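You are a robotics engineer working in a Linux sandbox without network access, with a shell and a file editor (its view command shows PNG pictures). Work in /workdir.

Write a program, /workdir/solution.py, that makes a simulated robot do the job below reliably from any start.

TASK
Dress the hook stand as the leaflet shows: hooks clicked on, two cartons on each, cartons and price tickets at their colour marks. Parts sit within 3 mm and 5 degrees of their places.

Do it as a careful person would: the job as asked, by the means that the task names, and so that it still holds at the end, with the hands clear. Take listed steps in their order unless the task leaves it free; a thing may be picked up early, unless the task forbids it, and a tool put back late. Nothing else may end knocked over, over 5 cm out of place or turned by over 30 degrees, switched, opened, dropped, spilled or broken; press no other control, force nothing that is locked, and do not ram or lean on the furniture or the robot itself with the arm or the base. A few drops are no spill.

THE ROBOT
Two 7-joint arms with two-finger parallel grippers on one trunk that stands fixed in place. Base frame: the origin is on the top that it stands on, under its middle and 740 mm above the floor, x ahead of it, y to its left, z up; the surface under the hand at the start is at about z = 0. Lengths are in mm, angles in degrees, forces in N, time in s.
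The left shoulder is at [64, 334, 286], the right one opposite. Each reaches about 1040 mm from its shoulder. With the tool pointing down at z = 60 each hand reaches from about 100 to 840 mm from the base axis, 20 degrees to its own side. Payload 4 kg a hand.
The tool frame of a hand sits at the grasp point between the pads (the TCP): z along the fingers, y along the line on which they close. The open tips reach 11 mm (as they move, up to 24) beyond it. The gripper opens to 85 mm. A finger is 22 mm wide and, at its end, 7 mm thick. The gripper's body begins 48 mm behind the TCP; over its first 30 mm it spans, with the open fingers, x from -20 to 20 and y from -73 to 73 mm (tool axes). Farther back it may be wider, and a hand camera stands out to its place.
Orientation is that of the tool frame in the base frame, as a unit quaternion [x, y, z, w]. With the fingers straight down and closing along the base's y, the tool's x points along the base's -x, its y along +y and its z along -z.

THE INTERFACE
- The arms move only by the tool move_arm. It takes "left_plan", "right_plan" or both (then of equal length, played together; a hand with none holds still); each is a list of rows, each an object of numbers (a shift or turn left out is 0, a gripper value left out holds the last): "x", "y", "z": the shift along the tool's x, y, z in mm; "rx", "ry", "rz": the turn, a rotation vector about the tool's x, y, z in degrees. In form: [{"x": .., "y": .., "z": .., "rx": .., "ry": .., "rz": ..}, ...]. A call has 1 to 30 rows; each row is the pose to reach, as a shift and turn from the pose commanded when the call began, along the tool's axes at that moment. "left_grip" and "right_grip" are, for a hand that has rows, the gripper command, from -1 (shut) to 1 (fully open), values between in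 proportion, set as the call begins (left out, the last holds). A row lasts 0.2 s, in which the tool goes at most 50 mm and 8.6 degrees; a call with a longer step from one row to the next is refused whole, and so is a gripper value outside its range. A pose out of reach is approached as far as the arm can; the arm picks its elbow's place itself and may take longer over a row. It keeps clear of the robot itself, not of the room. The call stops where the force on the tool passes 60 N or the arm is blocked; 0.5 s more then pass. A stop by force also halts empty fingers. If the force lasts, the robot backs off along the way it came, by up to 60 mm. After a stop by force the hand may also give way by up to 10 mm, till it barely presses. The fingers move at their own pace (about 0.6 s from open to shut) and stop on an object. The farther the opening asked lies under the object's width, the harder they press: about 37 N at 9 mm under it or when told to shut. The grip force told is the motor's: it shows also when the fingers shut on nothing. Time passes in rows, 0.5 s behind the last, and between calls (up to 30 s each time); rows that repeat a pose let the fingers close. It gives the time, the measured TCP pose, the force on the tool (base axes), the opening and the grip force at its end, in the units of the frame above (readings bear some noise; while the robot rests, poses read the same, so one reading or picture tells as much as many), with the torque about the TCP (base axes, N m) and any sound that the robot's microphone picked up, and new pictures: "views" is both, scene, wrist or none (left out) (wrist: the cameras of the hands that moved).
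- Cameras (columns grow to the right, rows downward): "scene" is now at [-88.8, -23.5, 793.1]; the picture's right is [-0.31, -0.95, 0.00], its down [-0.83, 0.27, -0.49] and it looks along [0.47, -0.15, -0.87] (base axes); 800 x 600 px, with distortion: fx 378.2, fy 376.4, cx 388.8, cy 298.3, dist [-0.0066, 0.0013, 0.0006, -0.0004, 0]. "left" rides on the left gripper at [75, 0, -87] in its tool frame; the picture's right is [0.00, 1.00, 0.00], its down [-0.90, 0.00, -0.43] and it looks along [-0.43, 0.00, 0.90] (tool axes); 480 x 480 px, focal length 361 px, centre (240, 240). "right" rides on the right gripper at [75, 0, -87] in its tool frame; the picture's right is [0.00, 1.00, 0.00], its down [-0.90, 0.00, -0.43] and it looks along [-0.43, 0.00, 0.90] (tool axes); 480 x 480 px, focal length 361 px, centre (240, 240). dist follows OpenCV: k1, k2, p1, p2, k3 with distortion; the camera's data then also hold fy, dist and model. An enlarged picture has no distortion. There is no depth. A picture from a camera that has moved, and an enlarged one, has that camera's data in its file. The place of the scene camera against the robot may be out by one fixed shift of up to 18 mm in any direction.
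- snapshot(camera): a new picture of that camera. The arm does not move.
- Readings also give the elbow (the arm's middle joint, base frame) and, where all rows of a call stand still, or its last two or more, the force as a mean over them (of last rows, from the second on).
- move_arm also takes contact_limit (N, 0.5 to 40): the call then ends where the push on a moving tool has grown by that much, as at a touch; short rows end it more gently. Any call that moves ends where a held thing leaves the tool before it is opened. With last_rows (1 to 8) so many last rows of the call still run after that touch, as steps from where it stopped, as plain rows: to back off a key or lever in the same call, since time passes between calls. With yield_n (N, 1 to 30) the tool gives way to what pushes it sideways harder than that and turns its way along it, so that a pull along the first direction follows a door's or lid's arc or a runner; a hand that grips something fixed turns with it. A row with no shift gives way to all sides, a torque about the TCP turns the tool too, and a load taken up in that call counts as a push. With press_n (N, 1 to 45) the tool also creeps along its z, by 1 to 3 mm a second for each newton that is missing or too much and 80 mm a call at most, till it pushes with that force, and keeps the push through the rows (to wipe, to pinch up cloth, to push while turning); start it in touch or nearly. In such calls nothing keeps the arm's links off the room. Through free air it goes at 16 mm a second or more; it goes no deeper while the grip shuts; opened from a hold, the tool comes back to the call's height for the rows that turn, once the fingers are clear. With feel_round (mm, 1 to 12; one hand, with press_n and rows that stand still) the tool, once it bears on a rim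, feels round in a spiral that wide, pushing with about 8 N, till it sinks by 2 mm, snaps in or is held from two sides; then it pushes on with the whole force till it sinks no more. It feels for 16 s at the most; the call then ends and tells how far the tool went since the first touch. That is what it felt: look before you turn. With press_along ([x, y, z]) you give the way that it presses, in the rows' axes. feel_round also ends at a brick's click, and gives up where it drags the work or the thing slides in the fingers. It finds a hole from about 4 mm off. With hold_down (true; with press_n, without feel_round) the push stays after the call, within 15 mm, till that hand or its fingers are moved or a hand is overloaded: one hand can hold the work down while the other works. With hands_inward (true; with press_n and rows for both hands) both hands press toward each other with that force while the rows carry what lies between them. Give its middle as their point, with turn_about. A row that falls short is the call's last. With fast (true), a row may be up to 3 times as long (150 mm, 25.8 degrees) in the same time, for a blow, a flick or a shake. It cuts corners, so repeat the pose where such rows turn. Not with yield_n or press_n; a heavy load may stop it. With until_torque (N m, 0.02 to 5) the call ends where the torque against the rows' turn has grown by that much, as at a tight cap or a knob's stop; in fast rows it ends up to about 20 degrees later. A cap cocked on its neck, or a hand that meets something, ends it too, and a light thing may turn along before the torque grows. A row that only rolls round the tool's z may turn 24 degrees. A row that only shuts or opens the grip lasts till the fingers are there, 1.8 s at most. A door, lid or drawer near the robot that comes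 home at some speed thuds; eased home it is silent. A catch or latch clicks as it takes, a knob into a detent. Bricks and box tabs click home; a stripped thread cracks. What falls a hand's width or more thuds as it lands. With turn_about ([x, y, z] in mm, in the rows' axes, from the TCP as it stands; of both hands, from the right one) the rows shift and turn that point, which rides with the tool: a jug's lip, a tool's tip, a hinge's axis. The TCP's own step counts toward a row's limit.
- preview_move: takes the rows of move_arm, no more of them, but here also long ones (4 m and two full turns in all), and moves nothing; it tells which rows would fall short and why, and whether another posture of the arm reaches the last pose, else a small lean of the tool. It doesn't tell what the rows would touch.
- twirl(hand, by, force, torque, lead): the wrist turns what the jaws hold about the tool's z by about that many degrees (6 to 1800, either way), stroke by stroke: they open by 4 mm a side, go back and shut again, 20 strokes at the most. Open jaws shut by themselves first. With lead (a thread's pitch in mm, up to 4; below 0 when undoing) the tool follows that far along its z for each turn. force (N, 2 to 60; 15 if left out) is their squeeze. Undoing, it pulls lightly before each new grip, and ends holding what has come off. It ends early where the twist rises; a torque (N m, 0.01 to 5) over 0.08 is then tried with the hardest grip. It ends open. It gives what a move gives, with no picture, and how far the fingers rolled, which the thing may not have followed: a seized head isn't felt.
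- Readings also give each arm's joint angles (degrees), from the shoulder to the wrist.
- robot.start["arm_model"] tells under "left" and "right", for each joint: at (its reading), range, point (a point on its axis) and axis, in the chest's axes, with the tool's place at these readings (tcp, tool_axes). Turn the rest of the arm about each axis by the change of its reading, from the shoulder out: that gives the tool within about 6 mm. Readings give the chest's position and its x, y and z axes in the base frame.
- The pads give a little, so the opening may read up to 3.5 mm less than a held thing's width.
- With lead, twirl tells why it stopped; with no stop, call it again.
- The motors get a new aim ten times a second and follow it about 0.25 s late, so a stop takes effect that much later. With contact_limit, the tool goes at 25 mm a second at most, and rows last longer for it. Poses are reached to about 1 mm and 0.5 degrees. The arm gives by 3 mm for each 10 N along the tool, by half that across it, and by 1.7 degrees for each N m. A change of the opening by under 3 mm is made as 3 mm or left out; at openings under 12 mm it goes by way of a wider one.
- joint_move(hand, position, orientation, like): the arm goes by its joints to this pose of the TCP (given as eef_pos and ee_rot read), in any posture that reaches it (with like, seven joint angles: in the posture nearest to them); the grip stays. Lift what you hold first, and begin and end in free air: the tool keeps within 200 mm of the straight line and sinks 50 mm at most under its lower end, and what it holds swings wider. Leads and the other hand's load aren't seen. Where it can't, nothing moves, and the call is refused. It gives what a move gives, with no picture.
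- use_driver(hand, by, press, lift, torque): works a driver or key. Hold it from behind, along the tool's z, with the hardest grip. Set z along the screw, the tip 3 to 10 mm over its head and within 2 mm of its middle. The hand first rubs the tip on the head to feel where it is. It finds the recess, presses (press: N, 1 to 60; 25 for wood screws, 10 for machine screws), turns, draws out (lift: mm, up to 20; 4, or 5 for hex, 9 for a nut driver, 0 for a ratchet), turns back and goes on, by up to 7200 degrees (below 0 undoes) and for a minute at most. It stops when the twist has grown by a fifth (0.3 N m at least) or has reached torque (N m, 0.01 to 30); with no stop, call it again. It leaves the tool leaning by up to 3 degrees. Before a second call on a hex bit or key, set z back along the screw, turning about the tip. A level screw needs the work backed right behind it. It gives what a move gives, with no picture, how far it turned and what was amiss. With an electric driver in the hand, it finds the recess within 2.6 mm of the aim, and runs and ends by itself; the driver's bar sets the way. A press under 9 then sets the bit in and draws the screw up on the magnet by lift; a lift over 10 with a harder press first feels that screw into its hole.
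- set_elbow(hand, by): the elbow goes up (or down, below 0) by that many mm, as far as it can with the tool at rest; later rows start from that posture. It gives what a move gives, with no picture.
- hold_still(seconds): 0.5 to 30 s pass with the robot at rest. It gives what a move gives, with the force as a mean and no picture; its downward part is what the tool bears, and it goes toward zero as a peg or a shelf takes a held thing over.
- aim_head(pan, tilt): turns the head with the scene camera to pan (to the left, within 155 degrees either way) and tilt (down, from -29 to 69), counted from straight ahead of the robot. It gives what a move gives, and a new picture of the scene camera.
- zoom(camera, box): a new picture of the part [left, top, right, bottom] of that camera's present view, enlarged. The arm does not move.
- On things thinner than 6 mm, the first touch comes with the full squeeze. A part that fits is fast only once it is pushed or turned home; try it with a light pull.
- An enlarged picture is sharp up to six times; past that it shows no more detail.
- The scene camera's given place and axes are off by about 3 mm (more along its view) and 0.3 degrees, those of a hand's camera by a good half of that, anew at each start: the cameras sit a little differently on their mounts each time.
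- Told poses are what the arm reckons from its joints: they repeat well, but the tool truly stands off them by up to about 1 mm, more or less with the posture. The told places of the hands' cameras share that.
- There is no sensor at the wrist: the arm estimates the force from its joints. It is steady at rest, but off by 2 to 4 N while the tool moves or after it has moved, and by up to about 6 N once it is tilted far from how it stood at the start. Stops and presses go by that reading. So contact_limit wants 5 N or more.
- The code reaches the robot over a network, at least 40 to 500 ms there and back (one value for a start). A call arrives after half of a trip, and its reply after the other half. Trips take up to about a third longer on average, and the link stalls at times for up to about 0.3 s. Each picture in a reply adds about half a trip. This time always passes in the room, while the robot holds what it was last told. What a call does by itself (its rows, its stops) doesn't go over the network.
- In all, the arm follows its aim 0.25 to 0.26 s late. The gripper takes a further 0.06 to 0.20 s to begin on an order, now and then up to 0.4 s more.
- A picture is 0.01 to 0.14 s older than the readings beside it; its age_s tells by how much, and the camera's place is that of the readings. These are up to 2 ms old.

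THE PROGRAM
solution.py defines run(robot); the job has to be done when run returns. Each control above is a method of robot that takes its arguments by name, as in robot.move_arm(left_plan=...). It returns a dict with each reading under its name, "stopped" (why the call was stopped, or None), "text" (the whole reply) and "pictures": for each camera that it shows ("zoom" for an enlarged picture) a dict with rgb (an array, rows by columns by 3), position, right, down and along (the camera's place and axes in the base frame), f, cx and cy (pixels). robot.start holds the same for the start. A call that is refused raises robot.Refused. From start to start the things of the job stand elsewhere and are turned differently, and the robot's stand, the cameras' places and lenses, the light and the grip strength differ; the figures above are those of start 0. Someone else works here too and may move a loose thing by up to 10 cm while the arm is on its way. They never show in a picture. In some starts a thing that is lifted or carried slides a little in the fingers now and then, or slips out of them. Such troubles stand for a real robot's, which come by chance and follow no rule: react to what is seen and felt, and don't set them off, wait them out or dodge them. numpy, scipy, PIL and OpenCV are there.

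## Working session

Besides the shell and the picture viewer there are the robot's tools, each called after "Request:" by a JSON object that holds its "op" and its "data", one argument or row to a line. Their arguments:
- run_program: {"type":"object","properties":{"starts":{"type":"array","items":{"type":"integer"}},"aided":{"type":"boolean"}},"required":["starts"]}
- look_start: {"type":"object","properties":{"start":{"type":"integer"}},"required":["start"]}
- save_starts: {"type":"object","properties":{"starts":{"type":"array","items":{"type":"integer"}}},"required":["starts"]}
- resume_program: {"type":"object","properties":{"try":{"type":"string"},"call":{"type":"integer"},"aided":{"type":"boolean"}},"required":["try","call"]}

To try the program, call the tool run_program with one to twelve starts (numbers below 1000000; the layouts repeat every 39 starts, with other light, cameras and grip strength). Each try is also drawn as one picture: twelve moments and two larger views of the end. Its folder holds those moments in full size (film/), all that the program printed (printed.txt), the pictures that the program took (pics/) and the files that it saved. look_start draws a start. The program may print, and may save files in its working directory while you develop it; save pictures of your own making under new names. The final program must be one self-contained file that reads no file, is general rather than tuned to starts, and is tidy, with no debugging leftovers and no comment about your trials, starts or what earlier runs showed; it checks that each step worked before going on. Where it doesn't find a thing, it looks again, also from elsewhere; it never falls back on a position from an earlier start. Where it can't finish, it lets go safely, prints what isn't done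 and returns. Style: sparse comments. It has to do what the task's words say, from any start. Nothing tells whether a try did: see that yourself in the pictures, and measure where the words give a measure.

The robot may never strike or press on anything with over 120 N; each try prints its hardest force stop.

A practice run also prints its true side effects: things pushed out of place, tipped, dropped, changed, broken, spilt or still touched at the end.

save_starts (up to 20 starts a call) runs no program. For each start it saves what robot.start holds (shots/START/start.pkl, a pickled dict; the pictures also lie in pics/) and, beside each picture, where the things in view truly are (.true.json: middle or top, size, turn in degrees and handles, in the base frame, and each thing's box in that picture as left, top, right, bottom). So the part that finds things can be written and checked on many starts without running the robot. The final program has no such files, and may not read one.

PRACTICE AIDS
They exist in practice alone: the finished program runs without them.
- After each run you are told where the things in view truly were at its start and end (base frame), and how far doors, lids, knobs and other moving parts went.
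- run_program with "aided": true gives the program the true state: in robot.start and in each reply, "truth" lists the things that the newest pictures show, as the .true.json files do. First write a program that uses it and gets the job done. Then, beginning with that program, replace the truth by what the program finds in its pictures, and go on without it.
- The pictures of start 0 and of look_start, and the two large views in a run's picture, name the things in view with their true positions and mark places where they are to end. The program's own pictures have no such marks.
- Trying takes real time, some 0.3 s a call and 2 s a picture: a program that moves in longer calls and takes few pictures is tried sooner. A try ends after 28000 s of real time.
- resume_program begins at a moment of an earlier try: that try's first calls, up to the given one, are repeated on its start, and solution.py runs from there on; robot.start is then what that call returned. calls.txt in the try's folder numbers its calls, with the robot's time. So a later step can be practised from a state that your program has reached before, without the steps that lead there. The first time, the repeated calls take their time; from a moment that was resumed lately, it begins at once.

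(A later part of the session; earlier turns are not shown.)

```bash
cd /workdir && wc -l src/*.py && cat dev/build.sh && cat src/a_geom.py
```

```text
   358 src/a_geom.py
   371 src/b_sight.py
   130 src/c_arm.py
   387 src/d_world.py
   293 src/e_plan.py
   761 src/f_work.py
  2300 total
#!/bin/bash
# build.sh [extra file]: development build with tracing
cd /workdir
python3 - "$@" <<'PY'
import glob,sys
parts=[open(f).read() for f in sorted(glob.glob('src/*.py'))+sys.argv[1:]]
open('solution.py','w').write('\n\n'.join(parts)+open('dev/trace.py').read())
PY
python3 -m py_compile solution.py
"""Dress the hook stand in the leaflet's order: hooks, back cartons, front cartons, tickets.

Lengths are in mm and angles in degrees; poses are 4 x 4 matrices in the base frame.
"""
import contextlib
import copy
import functools
import itertools
import math
from collections import Counter, namedtuple

import cv2
import numpy as np
from scipy import ndimage
from scipy.spatial.transform import Rotation


class Trouble(Exception):
    """A step did not work out; the caller looks again and plans anew."""


# ---------------------------------------------------------------- geometry

def pose(x=0.0, y=0.0, z=0.0, yaw=0.0, pitch=0.0, roll=0.0):
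    a, b, c = math.radians(yaw), math.radians(pitch), math.radians(roll)
    ca, sa, cb, sb, cc, sc = math.cos(a), math.sin(a), math.cos(b), math.sin(b), math.cos(c), math.sin(c)
    return np.array([[ca * cb, ca * sb * sc - sa * cc, ca * sb * cc + sa * sc, x],
                     [sa * cb, sa * sb * sc + ca * cc, sa * sb * cc - ca * sc, y],
                     [-sb, cb * sc, cb * cc, z],
                     [0.0, 0.0, 0.0, 1.0]])


def frame(position, axes=np.eye(3)):
    M = np.eye(4)
    M[:3, :3], M[:3, 3] = axes, position
    return M


inv = np.linalg.inv


def carry(M, points):
    """Points taken through one pose or through a stack of poses."""
    points = np.asarray(points, float)
    shift = M[..., :3, 3] if points.ndim == 1 else M[..., None, :3, 3]
    return points @ np.swapaxes(M[..., :3, :3], -1, -2) + shift


def unit(v):
    return v / (np.linalg.norm(v, axis=-1, keepdims=True) + 1e-9)


def moved(M, shift):
    return frame(M[:3, 3] + shift, M[:3, :3])


def raised(M, dz):
    return moved(M, (0.0, 0.0, dz))


def heading(M):
    return math.degrees(math.atan2(M[1, 0], M[0, 0]))


def level(X, z):
    return pose(*X[:2, 3], z, heading(X))


def apart(A, B, at=(0.0, 0.0, 0.0)):
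    """Distance (of the point `at`) and angle between two poses."""
    cosine = (np.trace(A[:3, :3].T @ B[:3, :3]) - 1) / 2
    return np.linalg.norm(carry(A, at) - carry(B, at)), math.degrees(math.acos(np.clip(cosine, -1, 1)))


def between(A, B, s):
    turn = Rotation.from_matrix(A[:3, :3].T @ B[:3, :3]).as_rotvec()
    return frame(A[:3, 3] + s * (B[:3, 3] - A[:3, 3]), A[:3, :3] @ Rotation.from_rotvec(s * turn).as_matrix())


def line(A, B, step, turn=8.0):
    """Poses from A (left out) to B."""
    distance, angle = apart(A, B)
    n = max(1, math.ceil(distance / step), math.ceil(angle / turn))
    return [between(A, B, i / n) for i in range(1, n + 1)]


def box(xs, ys, zs, place=np.eye(4)):
    span = np.array([xs, ys, zs], float)
    return place @ frame(span.mean(1)), np.abs(span[:, 1] - span[:, 0]) / 2


ZENITH = np.array([0.0, 0.0, 1e7])


class Boxes:
    def __init__(self, boxes):
        boxes = list(boxes)
        self.frames = np.array([b[0] for b in boxes]).reshape(-1, 4, 4)
        self.halves = np.array([b[1] for b in boxes]).reshape(-1, 3)

    def __iter__(self):
        return zip(self.frames, self.halves)

    def at(self, X):
        return list(zip(X @ self.frames, self.halves))

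    def local(self, points, pick=slice(None)):
        F = self.frames[pick]
        return (points[None] - F[:, None, :3, 3]) @ F[:, :3, :3]

    def clearance(self, centres, radii):
        """Smallest gap between any of these balls and any box."""
        radii = np.broadcast_to(radii, centres.shape[:-1]).ravel()
        centres = centres.reshape(-1, 3)
        extent = (np.abs(self.frames[:, :3, :3]) @ self.halves[..., None])[..., 0]
        middle, gap = self.frames[:, :3, 3], 60.0
        low, high = (centres - radii[:, None]).min(0) - gap, (centres + radii[:, None]).max(0) + gap
        near = np.all((middle + extent > low) & (middle - extent < high), axis=1)
        if not near.any():
            return gap
        out = np.abs(self.local(centres, near)) - self.halves[near, None]
        distance = np.linalg.norm(np.maximum(out, 0), axis=2) + np.minimum(out.max(2), 0)
        return min(gap, float((distance - radii).min()))

    def entry(self, eye, points, grow=0.0):
        """Where each sight line, counted from 0 at the eye to 1 at its point, first meets a box."""
        if not len(self.frames) or not len(points):
            return np.full(len(points), np.inf)
        start = self.local(eye[None])
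        way = self.local(points) - start
        way[np.abs(way) < 1e-9] = 1e-9
        half = self.halves[:, None] + grow
        a, b = (-half - start) / way, (half - start) / way
        enter, leave = np.minimum(a, b).max(2), np.maximum(a, b).min(2)
        return np.where((enter < leave) & (leave > 0), enter, np.inf).min(0)

    def crossed(self, eye, points, until=1.0, grow=0.0):
        return self.entry(eye, points, grow) < until

    def heights(self, points):
        """How high the boxes stand over these spots."""
        return ZENITH[2] * (1 - self.entry(ZENITH, points * (1, 1, 0)))


# ---------------------------------------------------------------- the things

class Shape:
    """Boxes that bound a thing, and points along the edges by which a camera knows it."""

    def __init__(self, solid, drawn, middle, bevels=(), wire=None, step=3.0, rests=(), two_faced=False):
        self.solid, self.drawn = Boxes(solid), Boxes(drawn)
        self.middle = np.array(middle, float)
        self.twins = [pose(), pose(yaw=180)] if two_faced else [pose()]
        rows, inner = [], []
        for (F, half), bevel in itertools.zip_longest(self.drawn, bevels, fillvalue=0.0):
            ticks = [np.linspace(-0.75, 0.75, 2 + int(h / step / 2)) * h if h > 4 else [0] for h in half]
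            inner += list(carry(F, list(itertools.product(*ticks))))
            for a in np.flatnonzero(half > 0.7 * step):
                b, c = (a + 1) % 3, (a + 2) % 3
                n = max(2, round(2 * (half[a] - 1) / step))
                for sb, sc, t in itertools.product((-1, 1), (-1, 1), (np.arange(n) + 0.5) / n * 2 - 1):
                    p = np.zeros(3)
                    p[[a, b, c]] = t * (half[a] - 1), sb * half[b], sc * half[c]
                    rows.append([*carry(F, p), *F[:3, a], *(sb * F[:3, b]), *(sc * F[:3, c]), bevel, 0])
        if wire is not None:
            for (p, q), side in itertools.product(zip(wire, wire[1:]), (-1, 1)):
                rows.append([*((p + q) / 2), *unit(q - p), *np.zeros(6), WIRE, side])
        rows = np.array(rows)
        self.points, self.along, self.face_a, self.face_b = np.split(rows[:, :12], 4, axis=1)
        self.radius, self.side = rows[:, 12], rows[:, 13]
        self.hull, self.inner = self.points[::max(1, len(rows) // 70)], np.array(inner)
        self.rests = [self.laid(turn) for turn in rests]

    def laid(self, turn):
        """The thing so turned and lying on z = 0, its middle over the origin."""
        lowest = (carry(turn, self.points)[:, 2] - WIRE * np.abs(self.side)).min()
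        x, y, _ = carry(turn, self.middle)
        return moved(turn, (-x, -y, -lowest))

    def is_level(self, X):
        return any(rest[2, :3] @ X[2, :3] > 0.998 for rest in self.rests)

    def differs(self, A, B):
        """How far the thing's edges move from one pose to the other."""
        return min(np.linalg.norm(carry(A @ twin, self.hull) - carry(B, self.hull), axis=1).max() for twin in self.twins)


# Stand: origin on the table under the middle of the rail, x to its front.
STATIONS = (-129.0, -43.0, 43.0, 129.0)
PLATE, RAIL_TOP, HOOK_SEAT = 12.0, 175.0, 151.0
SLOT_X, SLOT_TOP = 118.0, 21.7
MARKS = [box((84, 100), (y - 27, y + 27), (PLATE - 1, PLATE + 0.05)) for y in STATIONS]
CARTON_X = (27.3, 55.3)
# Hook: origin under the middle of the clip, x along the loop.
WIRE, WIRE_SLOPE, HOOK_TIP = 2.0, 5.0, 85.0
LOOP = pose(7.15, 0, 2.0, pitch=-WIRE_SLOPE)
# Carton and ticket: origin under their middle, x through their faces.
EYE_LOW, EYE_TOP = 78.0, 89.0
COLOURS = ("red", "green", "blue", "yellow")


def make_stand():
    body = [box((-35, 135), (-190, 190), (1.2, PLATE)), box((-4, 4), (-172, 172), (HOOK_SEAT - 0.3, RAIL_TOP - 1.7))]
    body += [box((-8, 8), (172 * s, 188 * s), (PLATE, 178)) for s in (-1, 1)]
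    body += [box((SLOT_X - 6, SLOT_X + 6), (y - 30.2, y + 30.2), (PLATE, SLOT_TOP)) for y in STATIONS]
    body += [box((-2.5, 2.5), (-172, 172), (RAIL_TOP - 3, RAIL_TOP - 0.3))]
    ribs = [box((-4, 4), (y + 15.8 * s, y + 21.8 * s), (RAIL_TOP - 2, RAIL_TOP + 5)) for y in STATIONS for s in (-1, 1)]
    return Shape(body + ribs, body + MARKS, (60, 0, 60), bevels=(3, 0, 2, 2), step=5.0)


def make_hook():
    clip = [box((4.15 * s, 7.15 * s), (-15, 15), (0, 24)) for s in (-1, 1)] + [box((-7.15, 7.15), (-15, 15), (24, 28))]
    side = np.linspace(1, 68, 23)
    bend = np.radians(np.linspace(-90, 90, 9)[1:-1])
    wire = [(s, -8, 0) for s in side] + [(68 + 8 * math.cos(a), 8 * math.sin(a), 0) for a in bend]
    wire += [(s, 8, 0) for s in side[::-1]]
    loop = [box((0, 74), (6 * s, 10 * s), (-2, 2), LOOP) for s in (-1, 1)] + [box((73, 78), (-8, 8), (-2, 2), LOOP)]
    rests = [pose(pitch=WIRE_SLOPE), pose(pitch=-90), pose(pitch=4, roll=90), pose(pitch=4, roll=-90),
             pose(roll=180), pose(pitch=13, roll=180)]
    return Shape(clip + loop, clip, (30, 0, 10), bevels=(0, 0, 1), wire=carry(LOOP, wire), rests=rests)


def make_carton():
    body, tab = box((-11, 11), (-27, 27), (0, 68)), (-0.7, 0.7)
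    rim = [box(tab, (-23, 23), (68, EYE_LOW)), box(tab, (-23, 23), (EYE_TOP, 97))]
    rim += [box(tab, (14 * s, 23 * s), (EYE_LOW - 1, EYE_TOP + 1)) for s in (-1, 1)]
    return Shape([body, box(tab, (-23, 23), (68, 97))], [body] + rim, (0, 0, 45),
                 rests=[pose(), pose(pitch=-90), pose(roll=90)], two_faced=True)


def make_ticket():
    card = [box((-1.5, 1.5), (-25, 25), (0, 38))]
    return Shape(card, card, (0, 0, 19), step=2.0, rests=[pose(), pose(pitch=-90)], two_faced=True)


STAND, HOOK, CARTON, TICKET = make_stand(), make_hook(), make_carton(), make_ticket()
RACK_FLOOR, RACK_TOP = 8.0, 17.0
TABLE = box((-3000, 3000), (-3000, 3000), (-100, 0))
POCKET = Boxes([box((-6, 6), (-30, 30), (0, RACK_TOP)), box((-20, 20), (-33, 33), (0, RACK_FLOOR - 1))])


# ---------------------------------------------------------------- the hand

FULL_GAP = 85.0
CAMERA = frame((75, 0, -87), np.array([[0, 1, 0], [-0.9023, 0, -0.4311], [-0.4311, 0, 0.9023]]).T)
CAMERA_SQUINT = 25.54
HIGH = 420.0


def tip_reach(gap):
    """How far the finger tips stand beyond the TCP at this opening."""
    return math.sqrt(57.5 ** 2 - (gap / 2 - 5.7) ** 2) - 33.0


@functools.lru_cache(maxsize=64)
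def hand_balls(gap):
    """Balls (x, y, z, radius in the tool frame) that fill the gripper, its camera and the wrist."""
    g, t = gap / 2, tip_reach(gap)
    knuckle = np.array([np.interp(gap, (0, 34, 58, 85), (56, 61, 62.5, 62)),
                        np.interp(gap, (0, 34, 58, 85), (-61, -70, -77, -87))])
    heel, outer, root = np.array([g + 7.5, t - 43]), np.array([g + 25.5, t - 50]), np.array([13.0, -78.0])
    finger = [(x, g + 3.6, t - 3.5 - z, 3.6) for x in (-7.5, -2.5, 2.5, 7.5) for z in range(0, 31, 6)]
    finger += [(x, g + 8, t - z, 5.5) for x in (-3, 3) for z in (10, 18, 26, 34)]
    for a, b, n, xs in ((heel, outer, 2, (-7, 7)), (outer, knuckle, 6, (-7, 7)), (heel, root, 5, (-13, 0, 13))):
        finger += [(x, *(a + (b - a) * s), 7.0) for x in xs for s in np.linspace(0, 1, n + 1)[:n + (b is knuckle)]]
    finger += [(0, 10, -63, 15), (0, 23, -80, 20), (0, 48, -80, 9), (56, 11, -149, 17), (56, 33, -149, 17)]
    body = [(0, 0, -z, 40) for z in (120, 150, 185, 220)] + [(0, 0, -z, 48) for z in (265, 309)]
    body += [(-42, 0, -92, 19), (-42, 0, -112, 19), (81, 0, -100, 21), (48, 0, -118, 9), (62, 0, -112, 9)]
    finger = np.array(finger)
    return np.vstack([finger, finger * (1, -1, 1, 1), body])


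def pinch(tip, lean, width, turn=0.0):
    """Tool pose that puts the finger tips at `tip`, closing along y, wrist and camera leaning toward +x."""
    return pose(yaw=turn) @ pose(*tip, pitch=lean, roll=180) @ pose(z=-tip_reach(width))


def looking(target, distance, side, slant):
    """Tool pose whose camera sees the target from the heading `side`, `slant` away from straight above."""
    R = pose(yaw=side, pitch=slant - CAMERA_SQUINT, roll=180)
    return moved(R, np.array(target, float) - carry(R @ CAMERA, (0, 0, distance)))


class Reach:
    """The arm with its elbow up: joint angles, room to the joint limits and where the links lie."""

    def __init__(self, model, chest):
        points = np.array(model["point"]) + chest
        self.shoulder = np.array([points[0, 0], points[0, 1], points[1, 2]])
        self.upper = np.linalg.norm(points[3] - points[1])
        self.fore = np.linalg.norm(points[5] - points[3])
        self.hand = np.linalg.norm(np.array(model["tcp"]) + chest - points[5])
        self.sense = np.sign(model["axis"][0][2])
        self.home = pose(self.shoulder[0] + 360, self.shoulder[1], HIGH, roll=180)

    def wrist(self, tools):
        return tools[..., :3, 3] - self.hand * tools[..., :3, 2]

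    def solve(self, tools):
        tools = np.reshape(tools, (-1, 4, 4))
        w = self.wrist(tools) - self.shoulder
        out, d = np.hypot(w[:, 0], w[:, 1]), np.linalg.norm(w, axis=1)
        swing = np.arctan2(w[:, 1], w[:, 0])
        bend = np.arccos(np.clip((d ** 2 - self.upper ** 2 - self.fore ** 2) / (2 * self.upper * self.fore), -1, 1))
        lift = np.arctan2(out, w[:, 2]) - np.arctan2(self.fore * np.sin(bend), self.upper + self.fore * np.cos(bend))
        forearm = Rotation.from_euler("ZY", np.stack([swing, lift + bend], 1)).as_matrix()
        Q = np.swapaxes(forearm, 1, 2) @ tools[:, :3, :3]
        twist, nod = np.arctan2(Q[:, 1, 2], Q[:, 0, 2]), np.arccos(np.clip(Q[:, 2, 2], -1, 1))
        spin = np.arctan2(-Q[:, 2, 1], Q[:, 2, 0])
        s = self.sense
        q = np.degrees(np.stack([s * swing, lift, 0 * lift, bend, -s * twist, nod, -s * spin], 1))
        room = np.min([150 - np.abs(q[:, 0]), q[:, 1] + 30, (q[:, 3] - 18) / 2, (143 - q[:, 3]) * 2.5,
                       110 - np.abs(q[:, 4]), q[:, 5] - 14, (112 - q[:, 5]) * 1.5, (166 - np.abs(q[:, 6])) / 2,
                       (out - 120) / 4], axis=0)
        elbow = self.shoulder + self.upper * np.stack(
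            [np.sin(lift) * np.cos(swing), np.sin(lift) * np.sin(swing), np.cos(lift)], 1)
        return q, room, elbow

    def room(self, tools):
        return float(self.solve(tools)[1].min())

    def lean(self, tools):
        """The upper arm's least angle from upright. Far below zero, the arm tends to wind up as it swings."""
        return float(self.solve(tools)[0][:, 1].min())

    def links(self, tools):
        elbow = self.solve(tools)[2][:, None]
        wrist = self.wrist(np.reshape(tools, (-1, 4, 4)))[:, None]
        s = np.linspace(0, 1, 5)[None, :, None]
        return np.concatenate([wrist + (elbow - wrist) * s, elbow + (self.shoulder - elbow) * s[:, 1:3]], axis=1)

    def split(self, tool):
        """The tool's turn as tilt and spin against the direction in which the arm points."""
        w = self.wrist(tool) - self.shoulder
        R = (pose(yaw=math.degrees(math.atan2(w[1], w[0])), roll=180)[:3, :3]).T @ tool[:3, :3]
        axis = np.cross((0, 0, 1), R[:, 2])
        tilt = unit(axis) * math.atan2(np.linalg.norm(axis), R[2, 2])
        rest = Rotation.from_rotvec(tilt).as_matrix().T @ R
        return np.append(tilt, math.atan2(rest[1, 0], rest[0, 0]))

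    def arc(self, A, B, height, slope, bulge):
        """Poses from A to B: up to `height` at `slope`, the wrist bulging aside, the spin never wrapping."""
        a, b = self.wrist(A)[:2], self.wrist(B)[:2]
        from_turn, to_turn = self.split(A), self.split(B)
        length = np.linalg.norm(b - a)
        run = max(length, np.linalg.norm((B - A)[:2, 3]), 30.0)
        n = math.ceil(max(run / 25, np.degrees(np.linalg.norm(to_turn - from_turn)) / 8, 3))
        s = np.linspace(0, 1, n + 1)
        aside = unit(np.array([a[1] - b[1], b[0] - a[0]]))
        xy = a + np.outer(s, b - a) + np.outer(bulge * np.sin(np.pi * s), aside)
        turn = from_turn + np.outer(s, to_turn - from_turn)
        out = xy - self.shoulder[:2]
        R = (Rotation.from_euler("ZX", np.stack([np.arctan2(out[:, 1], out[:, 0]), 0 * s + np.pi], 1))
             * Rotation.from_rotvec(turn[:, :3]) * Rotation.from_rotvec(np.outer(turn[:, 3], (0, 0, 1)))).as_matrix()
        z = np.minimum(height, np.minimum(A[2, 3] + slope * (run * s + 5), B[2, 3] + slope * (run * (1 - s) + 5)))
        z = np.maximum(z, A[2, 3] + s * (B[2, 3] - A[2, 3]))
        way = [frame((*(p + self.hand * r[:2, 2]), h), r) for p, r, h in zip(xy, R, z)]
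        return np.array([M for P, Q in zip([A] + way, way + [B]) for M in line(P, Q, 30, 12)])
```

```bash
cd /workdir && cat src/c_arm.py && cat src/b_sight.py
```

```text
# ---------------------------------------------------------------- moving

def paced(way, step, reach, turn=8.0):
    """The way cut into equal rows, its first pose left out."""
    swings = np.abs(np.diff(np.unwrap(reach.solve(np.array(way))[0][:, 0], period=360)))
    costs = [max(d / step, a / turn, s / turn, 1e-6) for (d, a), s in zip(map(apart, way, way[1:]), swings)]
    marks = np.concatenate([[0], np.cumsum(costs)])
    places = np.interp(np.linspace(0, marks[-1], math.ceil(marks[-1]) + 1)[1:], marks, range(len(way)))
    return [between(way[int(s)], way[min(int(s) + 1, len(way) - 1)], s % 1) for s in places]


class Arm:
    """Sends one arm its rows, keeps track of its tool and takes its pictures."""

    def __init__(self, robot, side):
        self.robot, self.side = robot, side
        self.reach = Reach(robot.start["arm_model"][side], np.array(robot.start["chest position"]))
        self.seats, self.trim, self.mount, self.view = [], np.eye(4), CAMERA, None
        self.heard = ""
        self.take_in(robot.start)
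        self.aim = self.tool

    def take_in(self, reply):
        self.reply = reply
        self.tool = frame(self.read("eef_pos"), Rotation.from_quat(self.read("ee_rot")).as_matrix())
        self.gap = float(self.read("finger_gap"))

    def read(self, name):
        return np.array(self.reply[f"{self.side}_{name}"], float)

    def call(self, control, **arguments):
        try:
            self.take_in(getattr(self.robot, control)(**arguments))
        except self.robot.Refused as refusal:
            raise Trouble(str(refusal)) from refusal
        self.heard += "".join(text for text in self.reply["text"].splitlines() if text.startswith("heard"))
        self.aim = self.tool

    def holding(self):
        return self.read("finger_force") > 4 and self.gap > 1.2

    def develop(self):
        """The camera's place is told more finely than the tool's, so the tool is taken from it."""
        picture = self.reply["pictures"][self.side]
        camera = camera_of(picture)
        seat = inv(CAMERA) @ inv(self.tool) @ camera
        self.seats.append([*seat[:3, 3], *Rotation.from_matrix(seat[:3, :3]).as_rotvec(degrees=True)])
        self.mount = CAMERA @ twist(np.mean(self.seats, axis=0)) @ self.trim
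        camera = camera @ self.trim
        self.aim = self.tool = camera @ inv(self.mount)
        self.view = View(picture, camera, self.view and self.view.balance, self.fingers_at(self.tool, self.gap))
        return self.view

    @staticmethod
    def fingers_at(tool, gap):
        balls = hand_balls(round(gap, 1))
        balls = balls[balls[:, 2] > -90]
        return np.column_stack([carry(tool, balls[:, :3]), balls[:, 3]])

    def foresee(self, tool):
        """The geometry of the view that the camera would have there."""
        view = copy.copy(self.view)
        view.camera, view.hand = tool @ self.mount, self.fingers_at(tool, FULL_GAP)
        return view

    def go(self, *legs, step=45.0, opening=None, look=False, touch=None):
        """Go along the legs, each a pose or a way. Tells whether a touch of `touch` N ended the move."""
        rows = []
        for leg in legs:
            last = rows[-1] if rows else self.aim
            rows += rows[-1:] + paced([last, *np.reshape(leg, (-1, 4, 4))], step, self.reach)
        rows += rows[-1:] * (look and touch is None)
        calls = math.ceil(len(rows) / 30)
        for n, chunk in enumerate(np.array_split(np.array(rows), calls), 1):
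            order = {f"{self.side}_plan": [self.row(M) for M in chunk]}
            if opening is not None:
                order[f"{self.side}_grip"] = float(np.clip(2 * opening / FULL_GAP - 1, -1, 1))
            if touch is not None:
                order["contact_limit"] = touch
            if look and n == calls:
                order["views"] = "wrist"
            self.call("move_arm", **order)
            stopped = self.reply["stopped"]
            if stopped and touch is not None and "as was asked" in stopped:
                return True
            if stopped:
                raise Trouble(stopped)
            self.aim = chunk[-1]
        if look:
            self.develop()
        return False

    def row(self, M):
        step = inv(self.aim) @ M
        values = [*step[:3, 3], *Rotation.from_matrix(step[:3, :3]).as_rotvec(degrees=True)]
        return dict(zip(("x", "y", "z", "rx", "ry", "rz"), map(float, values)))

    def fingers(self, opening):
        self.go(self.aim, opening=opening)

    def fold(self, M):
        """Go by the joints to this pose, with the elbow up; where that is refused, again from nearer by."""
        goal = dict(position=M[:3, 3].tolist(), orientation=Rotation.from_matrix(M[:3, :3]).as_quat().tolist(),
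                    like=self.reach.solve(M)[0][0].tolist())
        for _ in range(4):
            with contextlib.suppress(Trouble):
                return self.call("joint_move", hand=self.side, **goal)
            self.go(moved(self.tool, (M - self.tool)[:3, 3] / 4))
        raise Trouble(f"the {self.side} arm can't change its posture")

    def sag(self):
        """How far the elbow stands from its highest place."""
        return np.linalg.norm(self.reach.solve(self.tool)[2][0] - self.read("elbow"))

    def is_wound_up(self):
        return np.abs(self.read("joint angles") - self.reach.solve(self.tool)[0]).max() > 90

    def raise_elbow(self):
        if self.sag() > 70:
            self.call("set_elbow", hand=self.side, by=200)

    def straighten(self):
        """Back to the posture for which moves are planned."""
        self.raise_elbow()
        if self.is_wound_up():
            self.go(raised(self.tool, max(10.0, HIGH - self.tool[2, 3])))
            self.fold(self.reach.home)

    def wait(self):
        self.call("hold_still", seconds=1.0)
# ---------------------------------------------------------------- seeing

# Each paint's wedge in log-chroma, counted from the table's colour: direction, where it begins, narrowness.
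HUES = {"red": (2, 0.18, 1.2), "green": (-150, 0.14, 0.75), "blue": (122, 0.36, 1.2), "yellow": (-80, 0.28, 1.2)}
GAMMA = 2.2
PRINT_STROKE = 4.0
FAINT_EDGE = 0.02
NOTHING = Boxes([])
CORNERS = np.array(list(itertools.product((-1, 1), repeat=3)), float)
FRAMEWORK = np.array([p for p in itertools.product(np.linspace(-1, 1, 9), repeat=3) if np.sort(np.abs(p))[1] == 1])
Fit = namedtuple("Fit", "X support seen fill")


def ramp(value, low, high):
    return np.clip((value - low) / (high - low), 0, 1)


def camera_of(picture):
    axes = np.stack([picture["right"], picture["down"], picture["along"]], 1)
    return frame(picture["position"], Rotation.from_matrix(axes).as_matrix())


def twist(d):
    return frame(d[:3], Rotation.from_rotvec(d[3:6], degrees=True).as_matrix())


def doubled(v):
    """Directions with their angles doubled, so that their sense doesn't count."""
    return np.stack([v[..., 0] ** 2 - v[..., 1] ** 2, 2 * v[..., 0] * v[..., 1]], -1)


def sample(image, uv):
    flat = (uv.reshape(len(uv), -1, 2) - 0.5).astype(np.float32)
    return cv2.remap(image, flat, None, cv2.INTER_LINEAR).reshape(uv.shape[:-1] + image.shape[2:])


class View:
    """A picture with its camera's pose, the paints in it and the hand that hides part of it."""

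    def __init__(self, picture, camera, balance=None, hand=np.zeros((0, 4))):
        self.camera, self.hand = camera, hand
        self.focal = np.array([picture["f"], picture.get("fy", picture["f"])], float)
        self.centre = np.array([picture["cx"], picture["cy"]], float)
        self.rgb = picture["rgb"].astype(np.float32)
        if picture.get("dist") is not None:
            K = np.array([[self.focal[0], 0, self.centre[0]], [0, self.focal[1], self.centre[1]], [0, 0, 1]])
            self.rgb = cv2.undistort(self.rgb, K, np.array(picture["dist"], float))
        self.size = np.array(self.rgb.shape[1::-1])
        r, g, b = cv2.split(np.log(cv2.GaussianBlur(self.rgb, (0, 0), 0.8) + 4))
        tones = np.dstack([r - g, b - g, g])
        self.balance = self.table_tone(tones) if balance is None else balance
        self.u, self.v, self.light = cv2.split(tones - self.balance)
        self.paints = {}

    def table_tone(self, tones):
        """The commonest tone on the top round the robot."""
        rows, columns = np.mgrid[0:self.size[1]:4, 0:self.size[0]:4].reshape(2, -1)
        x, y, _ = self.ground(np.stack([columns, rows], 1)).T
        tones = tones[rows, columns]
        tones = tones[(np.abs(x - 150) < 300) & (np.abs(y) < 800) & (tones[:, 2] > math.log(60))]
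        counts, us, vs = np.histogram2d(tones[:, 0], tones[:, 1], bins=100, range=[[-1, 1], [-1, 1]])
        i, j = np.unravel_index(cv2.GaussianBlur(counts, (0, 0), 1).argmax(), counts.shape)
        near = np.hypot(tones[:, 0] - us[i] - 0.01, tones[:, 1] - vs[j] - 0.01) < 0.05
        return np.median(tones[near], axis=0)

    def toward(self, angle):
        c, s = math.cos(math.radians(angle)), math.sin(math.radians(angle))
        return self.u * c + self.v * s, np.abs(self.v * c - self.u * s)

    def paint(self, name):
        if name not in self.paints:
            if name in HUES:
                direction, start, narrowness = HUES[name]
                along, across = self.toward(direction)
                share = ramp(along - narrowness * across, start - 0.1, start + 0.06)
            elif name == "stand":
                share = 1 - self.paint("table")
            elif name == "wood":
                share = ramp(np.abs(self.u - 0.19), 0.14, 0.1) * ramp(np.abs(self.v + 0.17), 0.2, 0.15) * ramp(self.light, -0.1, -0.3)
            else:
                along, across = self.toward(112)
                if name == "table":
                    share = ramp(along, 0.08, 0.04) * ramp(along, -0.24, -0.16) * ramp(across, 0.09, 0.05)
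                else:
                    share = ramp(along, 0.04, 0.09) * ramp(along, 0.4, 0.3) * ramp(across, 0.13, 0.08)
                share = share * ramp(self.light, -1.5, -1.1)
            self.paints[name] = share.astype(np.float32)
        return self.paints[name]

    def body(self, paint):
        """What may be a thing of this paint; at a glancing angle blue looks grey."""
        return np.maximum(self.paint(paint), 0.7 * self.paint("metal")) if paint == "blue" else self.paint(paint)

    def grain(self):
        """Which way the picture's edges run. Bright metal takes on any colour, so it is known by this."""
        image = cv2.GaussianBlur(np.log(self.rgb + 25), (0, 0), 0.7)
        du, dv = (cv2.Sobel(image, cv2.CV_32F, *order, scale=1 / 8) for order in ((1, 0), (0, 1)))
        field = doubled(np.stack([dv, -du], -1)).mean(2)
        return field / (np.linalg.norm(field, axis=2, keepdims=True) + FAINT_EDGE ** 2)

    def fine(self):
        """Fine structure, such as wire; a plain edge between two faces doesn't count."""
        image = cv2.GaussianBlur(np.log(self.rgb + 25), (0, 0), 0.7)
        depth = (cv2.morphologyEx(image, cv2.MORPH_CLOSE, disc(3)) - cv2.morphologyEx(image, cv2.MORPH_OPEN, disc(3))).max(2)
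        return np.float32(ramp(depth - 2 * np.median(depth), 0.02, 0.09))

    def fingers(self):
        image = np.zeros(self.light.shape, np.uint8)
        for (u, v), depth, radius in zip(*self.project(self.hand[:, :3]), self.hand[:, 3]):
            if depth > 20:
                cv2.circle(image, (round(u), round(v)), round(self.focal[0] * (radius + 2.5) / depth), 1, -1)
        return image

    @property
    def eye(self):
        return self.camera[:3, 3]

    def project(self, points):
        local = (points - self.eye) @ self.camera[:3, :3]
        depth = np.maximum(local[..., 2], 1.0)
        return self.centre + self.focal * local[..., :2] / depth[..., None], depth

    def ground(self, uv, z=0.0):
        flat = (uv - self.centre) / self.focal
        ray = flat @ self.camera[:3, :2].T + self.camera[:3, 2]
        return self.eye + ray * ((z - self.eye[2]) / np.minimum(ray[..., 2:], -1e-3))

    def shows(self, points, blocks=NOTHING, border=6):
        """Which points lie in the picture with neither the hand nor a block before them."""
        uv, depth = self.project(points)
        ok = np.all((uv > border) & (uv < self.size - border), axis=1) & (depth > 20)
        ok[ok] = ~blocks.crossed(self.eye, points[ok], 0.995, -0.4)
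        way, balls = points[ok] - self.eye, self.hand[:, :3] - self.eye
        nearest = np.clip(balls @ unit(way).T, 0, np.linalg.norm(way, axis=1))
        miss = (balls ** 2).sum(1)[:, None] - 2 * nearest * (balls @ unit(way).T) + nearest ** 2
        ok[ok] = ~(miss < (self.hand[:, 3:] + 0.6) ** 2).any(0)
        return ok

    def outline(self, boxes):
        """Polygons in the picture that together cover these boxes."""
        projected = (self.project(carry(F, FRAMEWORK * half)) for F, half in boxes)
        return [cv2.convexHull(np.float32(uv[depth > 20]))[:, 0] for uv, depth in projected if (depth > 20).sum() > 2]

    def depths(self, blocks):
        """For each pixel, the least depth at which a block stands in or next to it."""
        rows, columns = np.mgrid[2:self.size[1]:4, 2:self.size[0]:4]
        flat = (np.stack([columns.ravel(), rows.ravel()], 1) - self.centre) / self.focal
        depth = blocks.entry(self.eye, carry(self.camera, np.column_stack([flat, np.ones(len(flat))])), 1.0)
        depth = cv2.erode(np.float32(depth.clip(0, 5000)).reshape(rows.shape), disc(1))
        return cv2.resize(depth, tuple(self.size), interpolation=cv2.INTER_NEAREST)

    def mask(self, polygons, corner=(0, 0), size=None, grow=0):
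        image = np.zeros(tuple((self.size if size is None else size)[::-1]), np.uint8)
        for polygon in polygons:
            cv2.fillPoly(image, [np.int32(np.clip(polygon - corner - 0.5, -9000, 9000) * 16)], 1, shift=4)
        return cv2.dilate(image, np.ones((2 * grow + 1,) * 2))

    def contour(self, shape, X, blocks=None):
        """Points on the shape's edges that face the camera (with `blocks`: and aren't hidden), the way across
        each edge, and whether it is a crease."""
        eye = carry(inv(X), self.eye)
        sight = unit(shape.points - eye)
        facing = [(face * sight).sum(1) < -0.04 for face in (shape.face_a, shape.face_b)]
        aside = unit(np.cross(shape.along, sight))
        corner, crease = shape.face_a + shape.face_b, facing[0] & facing[1]
        aside *= np.sign(shape.side + (corner * aside).sum(1))[:, None]
        keep = (facing[0] | facing[1] | (shape.side != 0)) & (np.abs((shape.along * sight).sum(1)) < 0.95)
        keep[keep] = ~shape.drawn.crossed(eye, shape.points[keep], 0.997, -0.3)
        if blocks is not None:
            keep[keep] = self.shows(carry(X, shape.points[keep]), blocks)
        points = shape.points + shape.radius[:, None] * (np.where(crease[:, None], unit(corner), aside) - corner)
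        P, along = carry(X, points[keep]), shape.along[keep] @ X[:3, :3].T
        uv = self.project(P)[0]
        return P, aside[keep] @ X[:3, :3].T, crease[keep], uv, unit(self.project(P + along)[0] - uv)

    def edges(self, shape, X, paint, reach, blocks, alike=NOTHING):
        """For each visible point on the shape's edges, the picture's edges within `reach` mm across it.
        Outer edges are those with neither the shape itself nor a thing of like paint behind them."""
        P, aside, crease, uv, tangent = self.contour(shape, X, blocks)
        if len(P) < 4:
            return None
        outer = ~crease & ~Boxes(shape.drawn.at(X)).crossed(self.eye, P + 1.2 * aside, 9.0)
        backed = alike.crossed(self.eye, P + 2 * aside, 9.0)
        normal = tangent[:, ::-1] * (-1, 1)
        scale = ((self.project(P + aside)[0] - uv) * normal).sum(1)
        normal, scale = normal * np.sign(scale)[:, None], np.abs(scale)
        n = math.ceil(2 * (reach * np.median(scale) + 1)) + 5
        steps = np.arange(-n, n + 1) / 2
        taps = uv[:, None] + steps[:, None] * normal[:, None]
        colour = sum(sample(self.rgb, taps + t * tangent[:, None]) for t in (-1.3, 0, 1.3)) / 3
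        colour = colour.mean((1, 2), keepdims=True).clip(20) ** (1 - GAMMA) * colour ** GAMMA / GAMMA
        slope = np.sqrt(((colour[:, 6:-2] - colour[:, 2:-6]) ** 2).mean(2))
        table = sample(self.paint("table"), taps)
        onto_table = table[:, 8:] * (1 - table[:, :-8])
        if paint in HUES:
            own, body = sample(self.paint(paint), taps), sample(self.body(paint), taps)
            tint = sample(self.toward(HUES[paint][0])[0], taps).clip(0.01)
            fades = np.maximum(1 - own[:, 8:], ramp(tint[:, 8:] / tint[:, :-8], 0.75, 0.45))
            leaves = np.max([own[:, :-8] * fades, body[:, :-8] - body[:, 8:], 0.7 * onto_table], axis=0)
            lettering = sample(self.paint(paint), taps + (PRINT_STROKE * scale[:, None] * normal)[:, None])[:, 4:-4]
            leaves *= 1 - 0.8 * lettering * ~backed[:, None]
            within = 0.5 * body[:, :-8] * body[:, 8:]
            gate = np.maximum(leaves * outer[:, None], within * (backed | ~outer)[:, None])
        else:
            gate = np.where(outer[:, None], 0.5 * (1 - table[:, :-8] * table[:, 8:] * 0.6 + onto_table), 0.5)
            outer |= paint == "stand"
        left, middle, right = slope[:, :-2], slope[:, 1:-1], slope[:, 2:]
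        strength = ((middle > left) & (middle >= right)) * ramp(middle, 3, 7) * middle / (middle + 10) * gate[:, 1:-1]
        offset = steps[5:-5] + 0.25 * np.clip((right - left) / np.maximum(2 * middle - left - right, 1e-3), -1, 1)
        best = np.argsort(-strength, axis=1)[:, :5]
        offset, strength = (np.take_along_axis(a, best, 1) for a in (offset, strength))
        return P, aside, offset / scale[:, None], strength, np.hypot(0.35 / scale, 0.25 + 0.5 * crease), outer & ~backed

    def fill(self, shape, X, paint, blocks):
        """Own paint less bare table over the shape's visible faces; for metal, how well the edges run along its own."""
        if paint == "metal":
            *_, uv, tangent = self.contour(shape, X, blocks)
            return (sample(self.grain, uv) * doubled(tangent)).sum(1) if len(uv) else np.zeros(0)
        points = carry(X, shape.inner)
        points = points[self.shows(points, blocks)]
        if not len(points):
            return np.zeros(0)
        uv = self.project(points)[0]
        return sample(self.body(paint), uv) - sample(self.paint("table"), uv)


def levers(F, points, ways):
    """How far the points go along their ways for each mm and degree of a twist in the frame F."""
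    return np.hstack([ways @ F[:3, :3], np.radians(np.cross(points - F[:3, 3], ways) @ F[:3, :3])])


def fit(shape, paint, X, views, spread, reach=5.0, about=None, blocks=NOTHING, alike=NOTHING, mount=None):
    """The pose near X (within `spread`, as a twist in the frame `about`) that lays the shape's edges on
    those in the views. With `mount`, the spread of the camera's seat, the views' cameras are set right too."""
    F = pose(*carry(X, shape.middle), heading(X)) if about is None else about
    prior = 1 / np.array([*spread, *(mount or ())], float) ** 2
    total, start, cameras = np.zeros(len(prior)), X, [view.camera for view in views]
    while True:
        found = [(view, view.edges(shape, X, paint, max(reach, 2.0), blocks, alike)) for view in views]
        found = [(view, e) for view, e in found if e is not None]
        if not found:
            return Fit(X, 0.0, 0, 0.0)
        offset, strength, noise, outer = (np.concatenate([e[i] for _, e in found]) for i in range(2, 6))
        if reach < 0.6:
            break
        J = np.vstack([np.hstack([levers(F, *e[:2])] + [-levers(view.camera, *e[:2])] * bool(mount))
                       for view, e in found])
        share = min(1.0, 40 * len(found) / len(J))
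        step = np.zeros(len(prior))
        for width in (0.8, 0.7, 0.6, 0.5, 0.45):
            sigma = np.hypot(width * reach, noise)
            pull = strength * np.exp(-0.5 * ((offset - (J @ step)[:, None]) / sigma[:, None]) ** 2)
            mass = pull.sum(1)
            weight = share * mass / (mass + 0.25) / np.hypot(0.25 * reach, noise) ** 2
            target = (pull * offset).sum(1) / (mass + 1e-9)
            step = np.linalg.solve(J.T @ (J * weight[:, None]) + np.diag(prior), J.T @ (weight * target) - prior * total)
        total += step
        X = F @ twist(total) @ inv(F) @ start
        if mount:
            for view, camera in zip(views, cameras):
                view.camera = camera @ twist(total[6:])
        reach *= 0.55
    met = ((strength > 0.2) & (np.abs(offset) < 0.4 + 2 * noise[:, None])).any(1)
    fill = np.concatenate([view.fill(shape, X, paint, blocks) for view, _ in found])
    return Fit(X, met[outer].sum() / max(outer.sum(), 8), int(outer.sum()), fill.mean() if len(fill) else 0.0)


def paint_stencil(shape, X, view, slack):
    """The silhouette and, counting against, a ring round it; with the place of its corner in the picture."""
    polygons = view.outline(shape.drawn.at(X))
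    corners = np.vstack(polygons)
    low = np.floor(corners.min(0)).astype(int) - 3 * slack - 1
    inside = view.mask(polygons, low, np.ceil(corners.max(0)).astype(int) + 3 * slack + 2 - low)
    ring = cv2.dilate(inside, disc(3 * slack)) - cv2.dilate(inside, disc(slack))
    return np.dstack([inside / max(inside.sum(), 1), ring / -max(float(ring.sum()), 1)]), low


def grain_stencil(shape, X, view, _):
    *_, uv, tangent = view.contour(shape, X)
    low, pixels = uv.min(0).astype(int), uv.astype(int)
    stencil = np.zeros((*(pixels.max(0) - low + 1)[::-1], 2))
    np.add.at(stencil, tuple((pixels - low).T[::-1]), doubled(tangent) / len(uv))
    return stencil, low


def disc(radius):
    return cv2.getStructuringElement(cv2.MORPH_ELLIPSE, (2 * radius + 1,) * 2)


def match(shape, paint, view, poses, radius, hidden=0.0, count=3):
    """Slide each pose's stencil over the picture, up to `radius` mm each way; the best poses first."""
    scale = view.focal[0] / view.project(carry(poses[0], shape.middle))[1]
    slack, span = max(1, round(2.2 * scale)), int(radius * scale) + 1
    if paint == "metal":
        make, evidence = grain_stencil, cv2.GaussianBlur(view.grain * np.atleast_3d(np.float32(1 - hidden)), (0, 0), 0.8 * scale)
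    else:
        body = (view.body(paint) - view.paint("table")) * (1 - hidden)
        make = paint_stencil
        evidence = np.dstack([0.3 * body + 0.7 * cv2.dilate(body, disc(slack)), view.paint(paint) * (1 - hidden)])
    results = []
    for X in poses:
        if view.project(carry(X, shape.hull))[1].min() < 80:
            continue
        stencil, low = make(shape, X, view, slack)
        window = cv2.warpAffine(evidence, np.float32([[1, 0, span - low[0]], [0, 1, span - low[1]]]),
                                tuple(n + 2 * span for n in stencil.shape[1::-1]), flags=cv2.INTER_NEAREST)
        _, score, _, at = cv2.minMaxLoc(cv2.matchTemplate(window, stencil.astype(np.float32), cv2.TM_CCORR))
        middle = carry(X, shape.middle)
        results.append((score, moved(X, view.ground(view.project(middle)[0] + at - span, middle[2]) - middle)))
    best = []
    for score, X in sorted(results, key=lambda r: -r[0]):
        if len(best) < count and all(shape.differs(X, other) > 14 for _, other in best):
            best.append((score, X))
    return best


def merit(result):
    return result.support + 0.5 * min(result.fill, 0.7)


def same_print(old, new, face):
    """Whether the print on this box lies on the same pixels in both views."""
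    inside = cv2.erode(old.mask(old.outline([face])), np.ones((13, 13))) > 0
    if inside.sum() < 300:
        return False
    a, b = (np.log(view.rgb.mean(2) + 10) for view in (old, new))
    a, b = (cv2.GaussianBlur(image, (0, 0), 1) - cv2.GaussianBlur(image, (0, 0), 4) for image in (a, b))
    likeness = {shift: np.corrcoef(a[inside], np.roll(b, shift, (0, 1))[inside])[0, 1]
                for shift in itertools.product((0, -1, 1, -3, 3), repeat=2)}
    return max(likeness, key=likeness.get) == (0, 0) and likeness[0, 0] > 0.4


def right_way_up(view, X):
    """A ticket's pose, turned so that the blank strip is at its foot."""
    face = math.copysign(1.5, carry(inv(X), view.eye)[0])
    strips = (carry(X, list(itertools.product([face], range(-20, 21), range(z, z + 8)))) for z in (4, 27))
    foot, head = (sample(view.rgb, view.project(strip)[0]).mean(1).std() for strip in strips)
    return X @ pose(z=38, roll=180) if foot > head else X


CUBE = 3.0
CUBES = np.stack(np.mgrid[-40:41, -40:41, 0:75], -1) * CUBE


def nestle(shape, cloud, corner, centre, count=5):
    """The poses, in any turn, in which the shape takes up most of a cloud of cubes round its centre."""
    chance, middle = np.random.default_rng(0), shape.hull.mean(0)

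    def scores(turns, places, field):
        points = (shape.hull - middle) @ np.swapaxes(turns.as_matrix(), 1, 2) + places[:, None]
        return ndimage.map_coordinates(field, ((points - corner) / CUBE).T, order=1, cval=-1.0).mean(0)

    turns = Rotation.from_quat(chance.normal(size=(6000, 4)))
    places = centre + chance.normal(0, 8, (6000, 3))
    fields = {size: ndimage.gaussian_filter(ndimage.maximum_filter(cloud, size), size / 3) for size in (1, 3, 5)}
    kept = np.argsort(-scores(turns, places, fields[5]))[:50]
    for size, step in [(5, 10), (5, 7), (3, 7), (3, 5), (3, 4), (3, 3), (1, 3), (1, 2), (1, 2), (1, 1.5), (1, 1)]:
        kept = np.repeat(kept, 40)
        change = chance.normal(0, step, (len(kept), 6)) * (np.arange(len(kept)) % 40 > 0)[:, None]
        turns, places = Rotation.from_rotvec(1.5 * change[:, 3:], degrees=True) * turns[kept], places[kept] + change[:, :3] / 2
        score = scores(turns, places, fields[size])
        kept = score.reshape(-1, 40).argmax(1) + np.arange(0, len(kept), 40)
    best = []
    for i in sorted(kept, key=lambda i: -score[i]):
        X = frame(places[i], turns[i].as_matrix()) @ frame(-middle)
        if len(best) < count and all(shape.differs(X, other) > 9 for _, other in best):
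            best.append((score[i], X))
    return best
```

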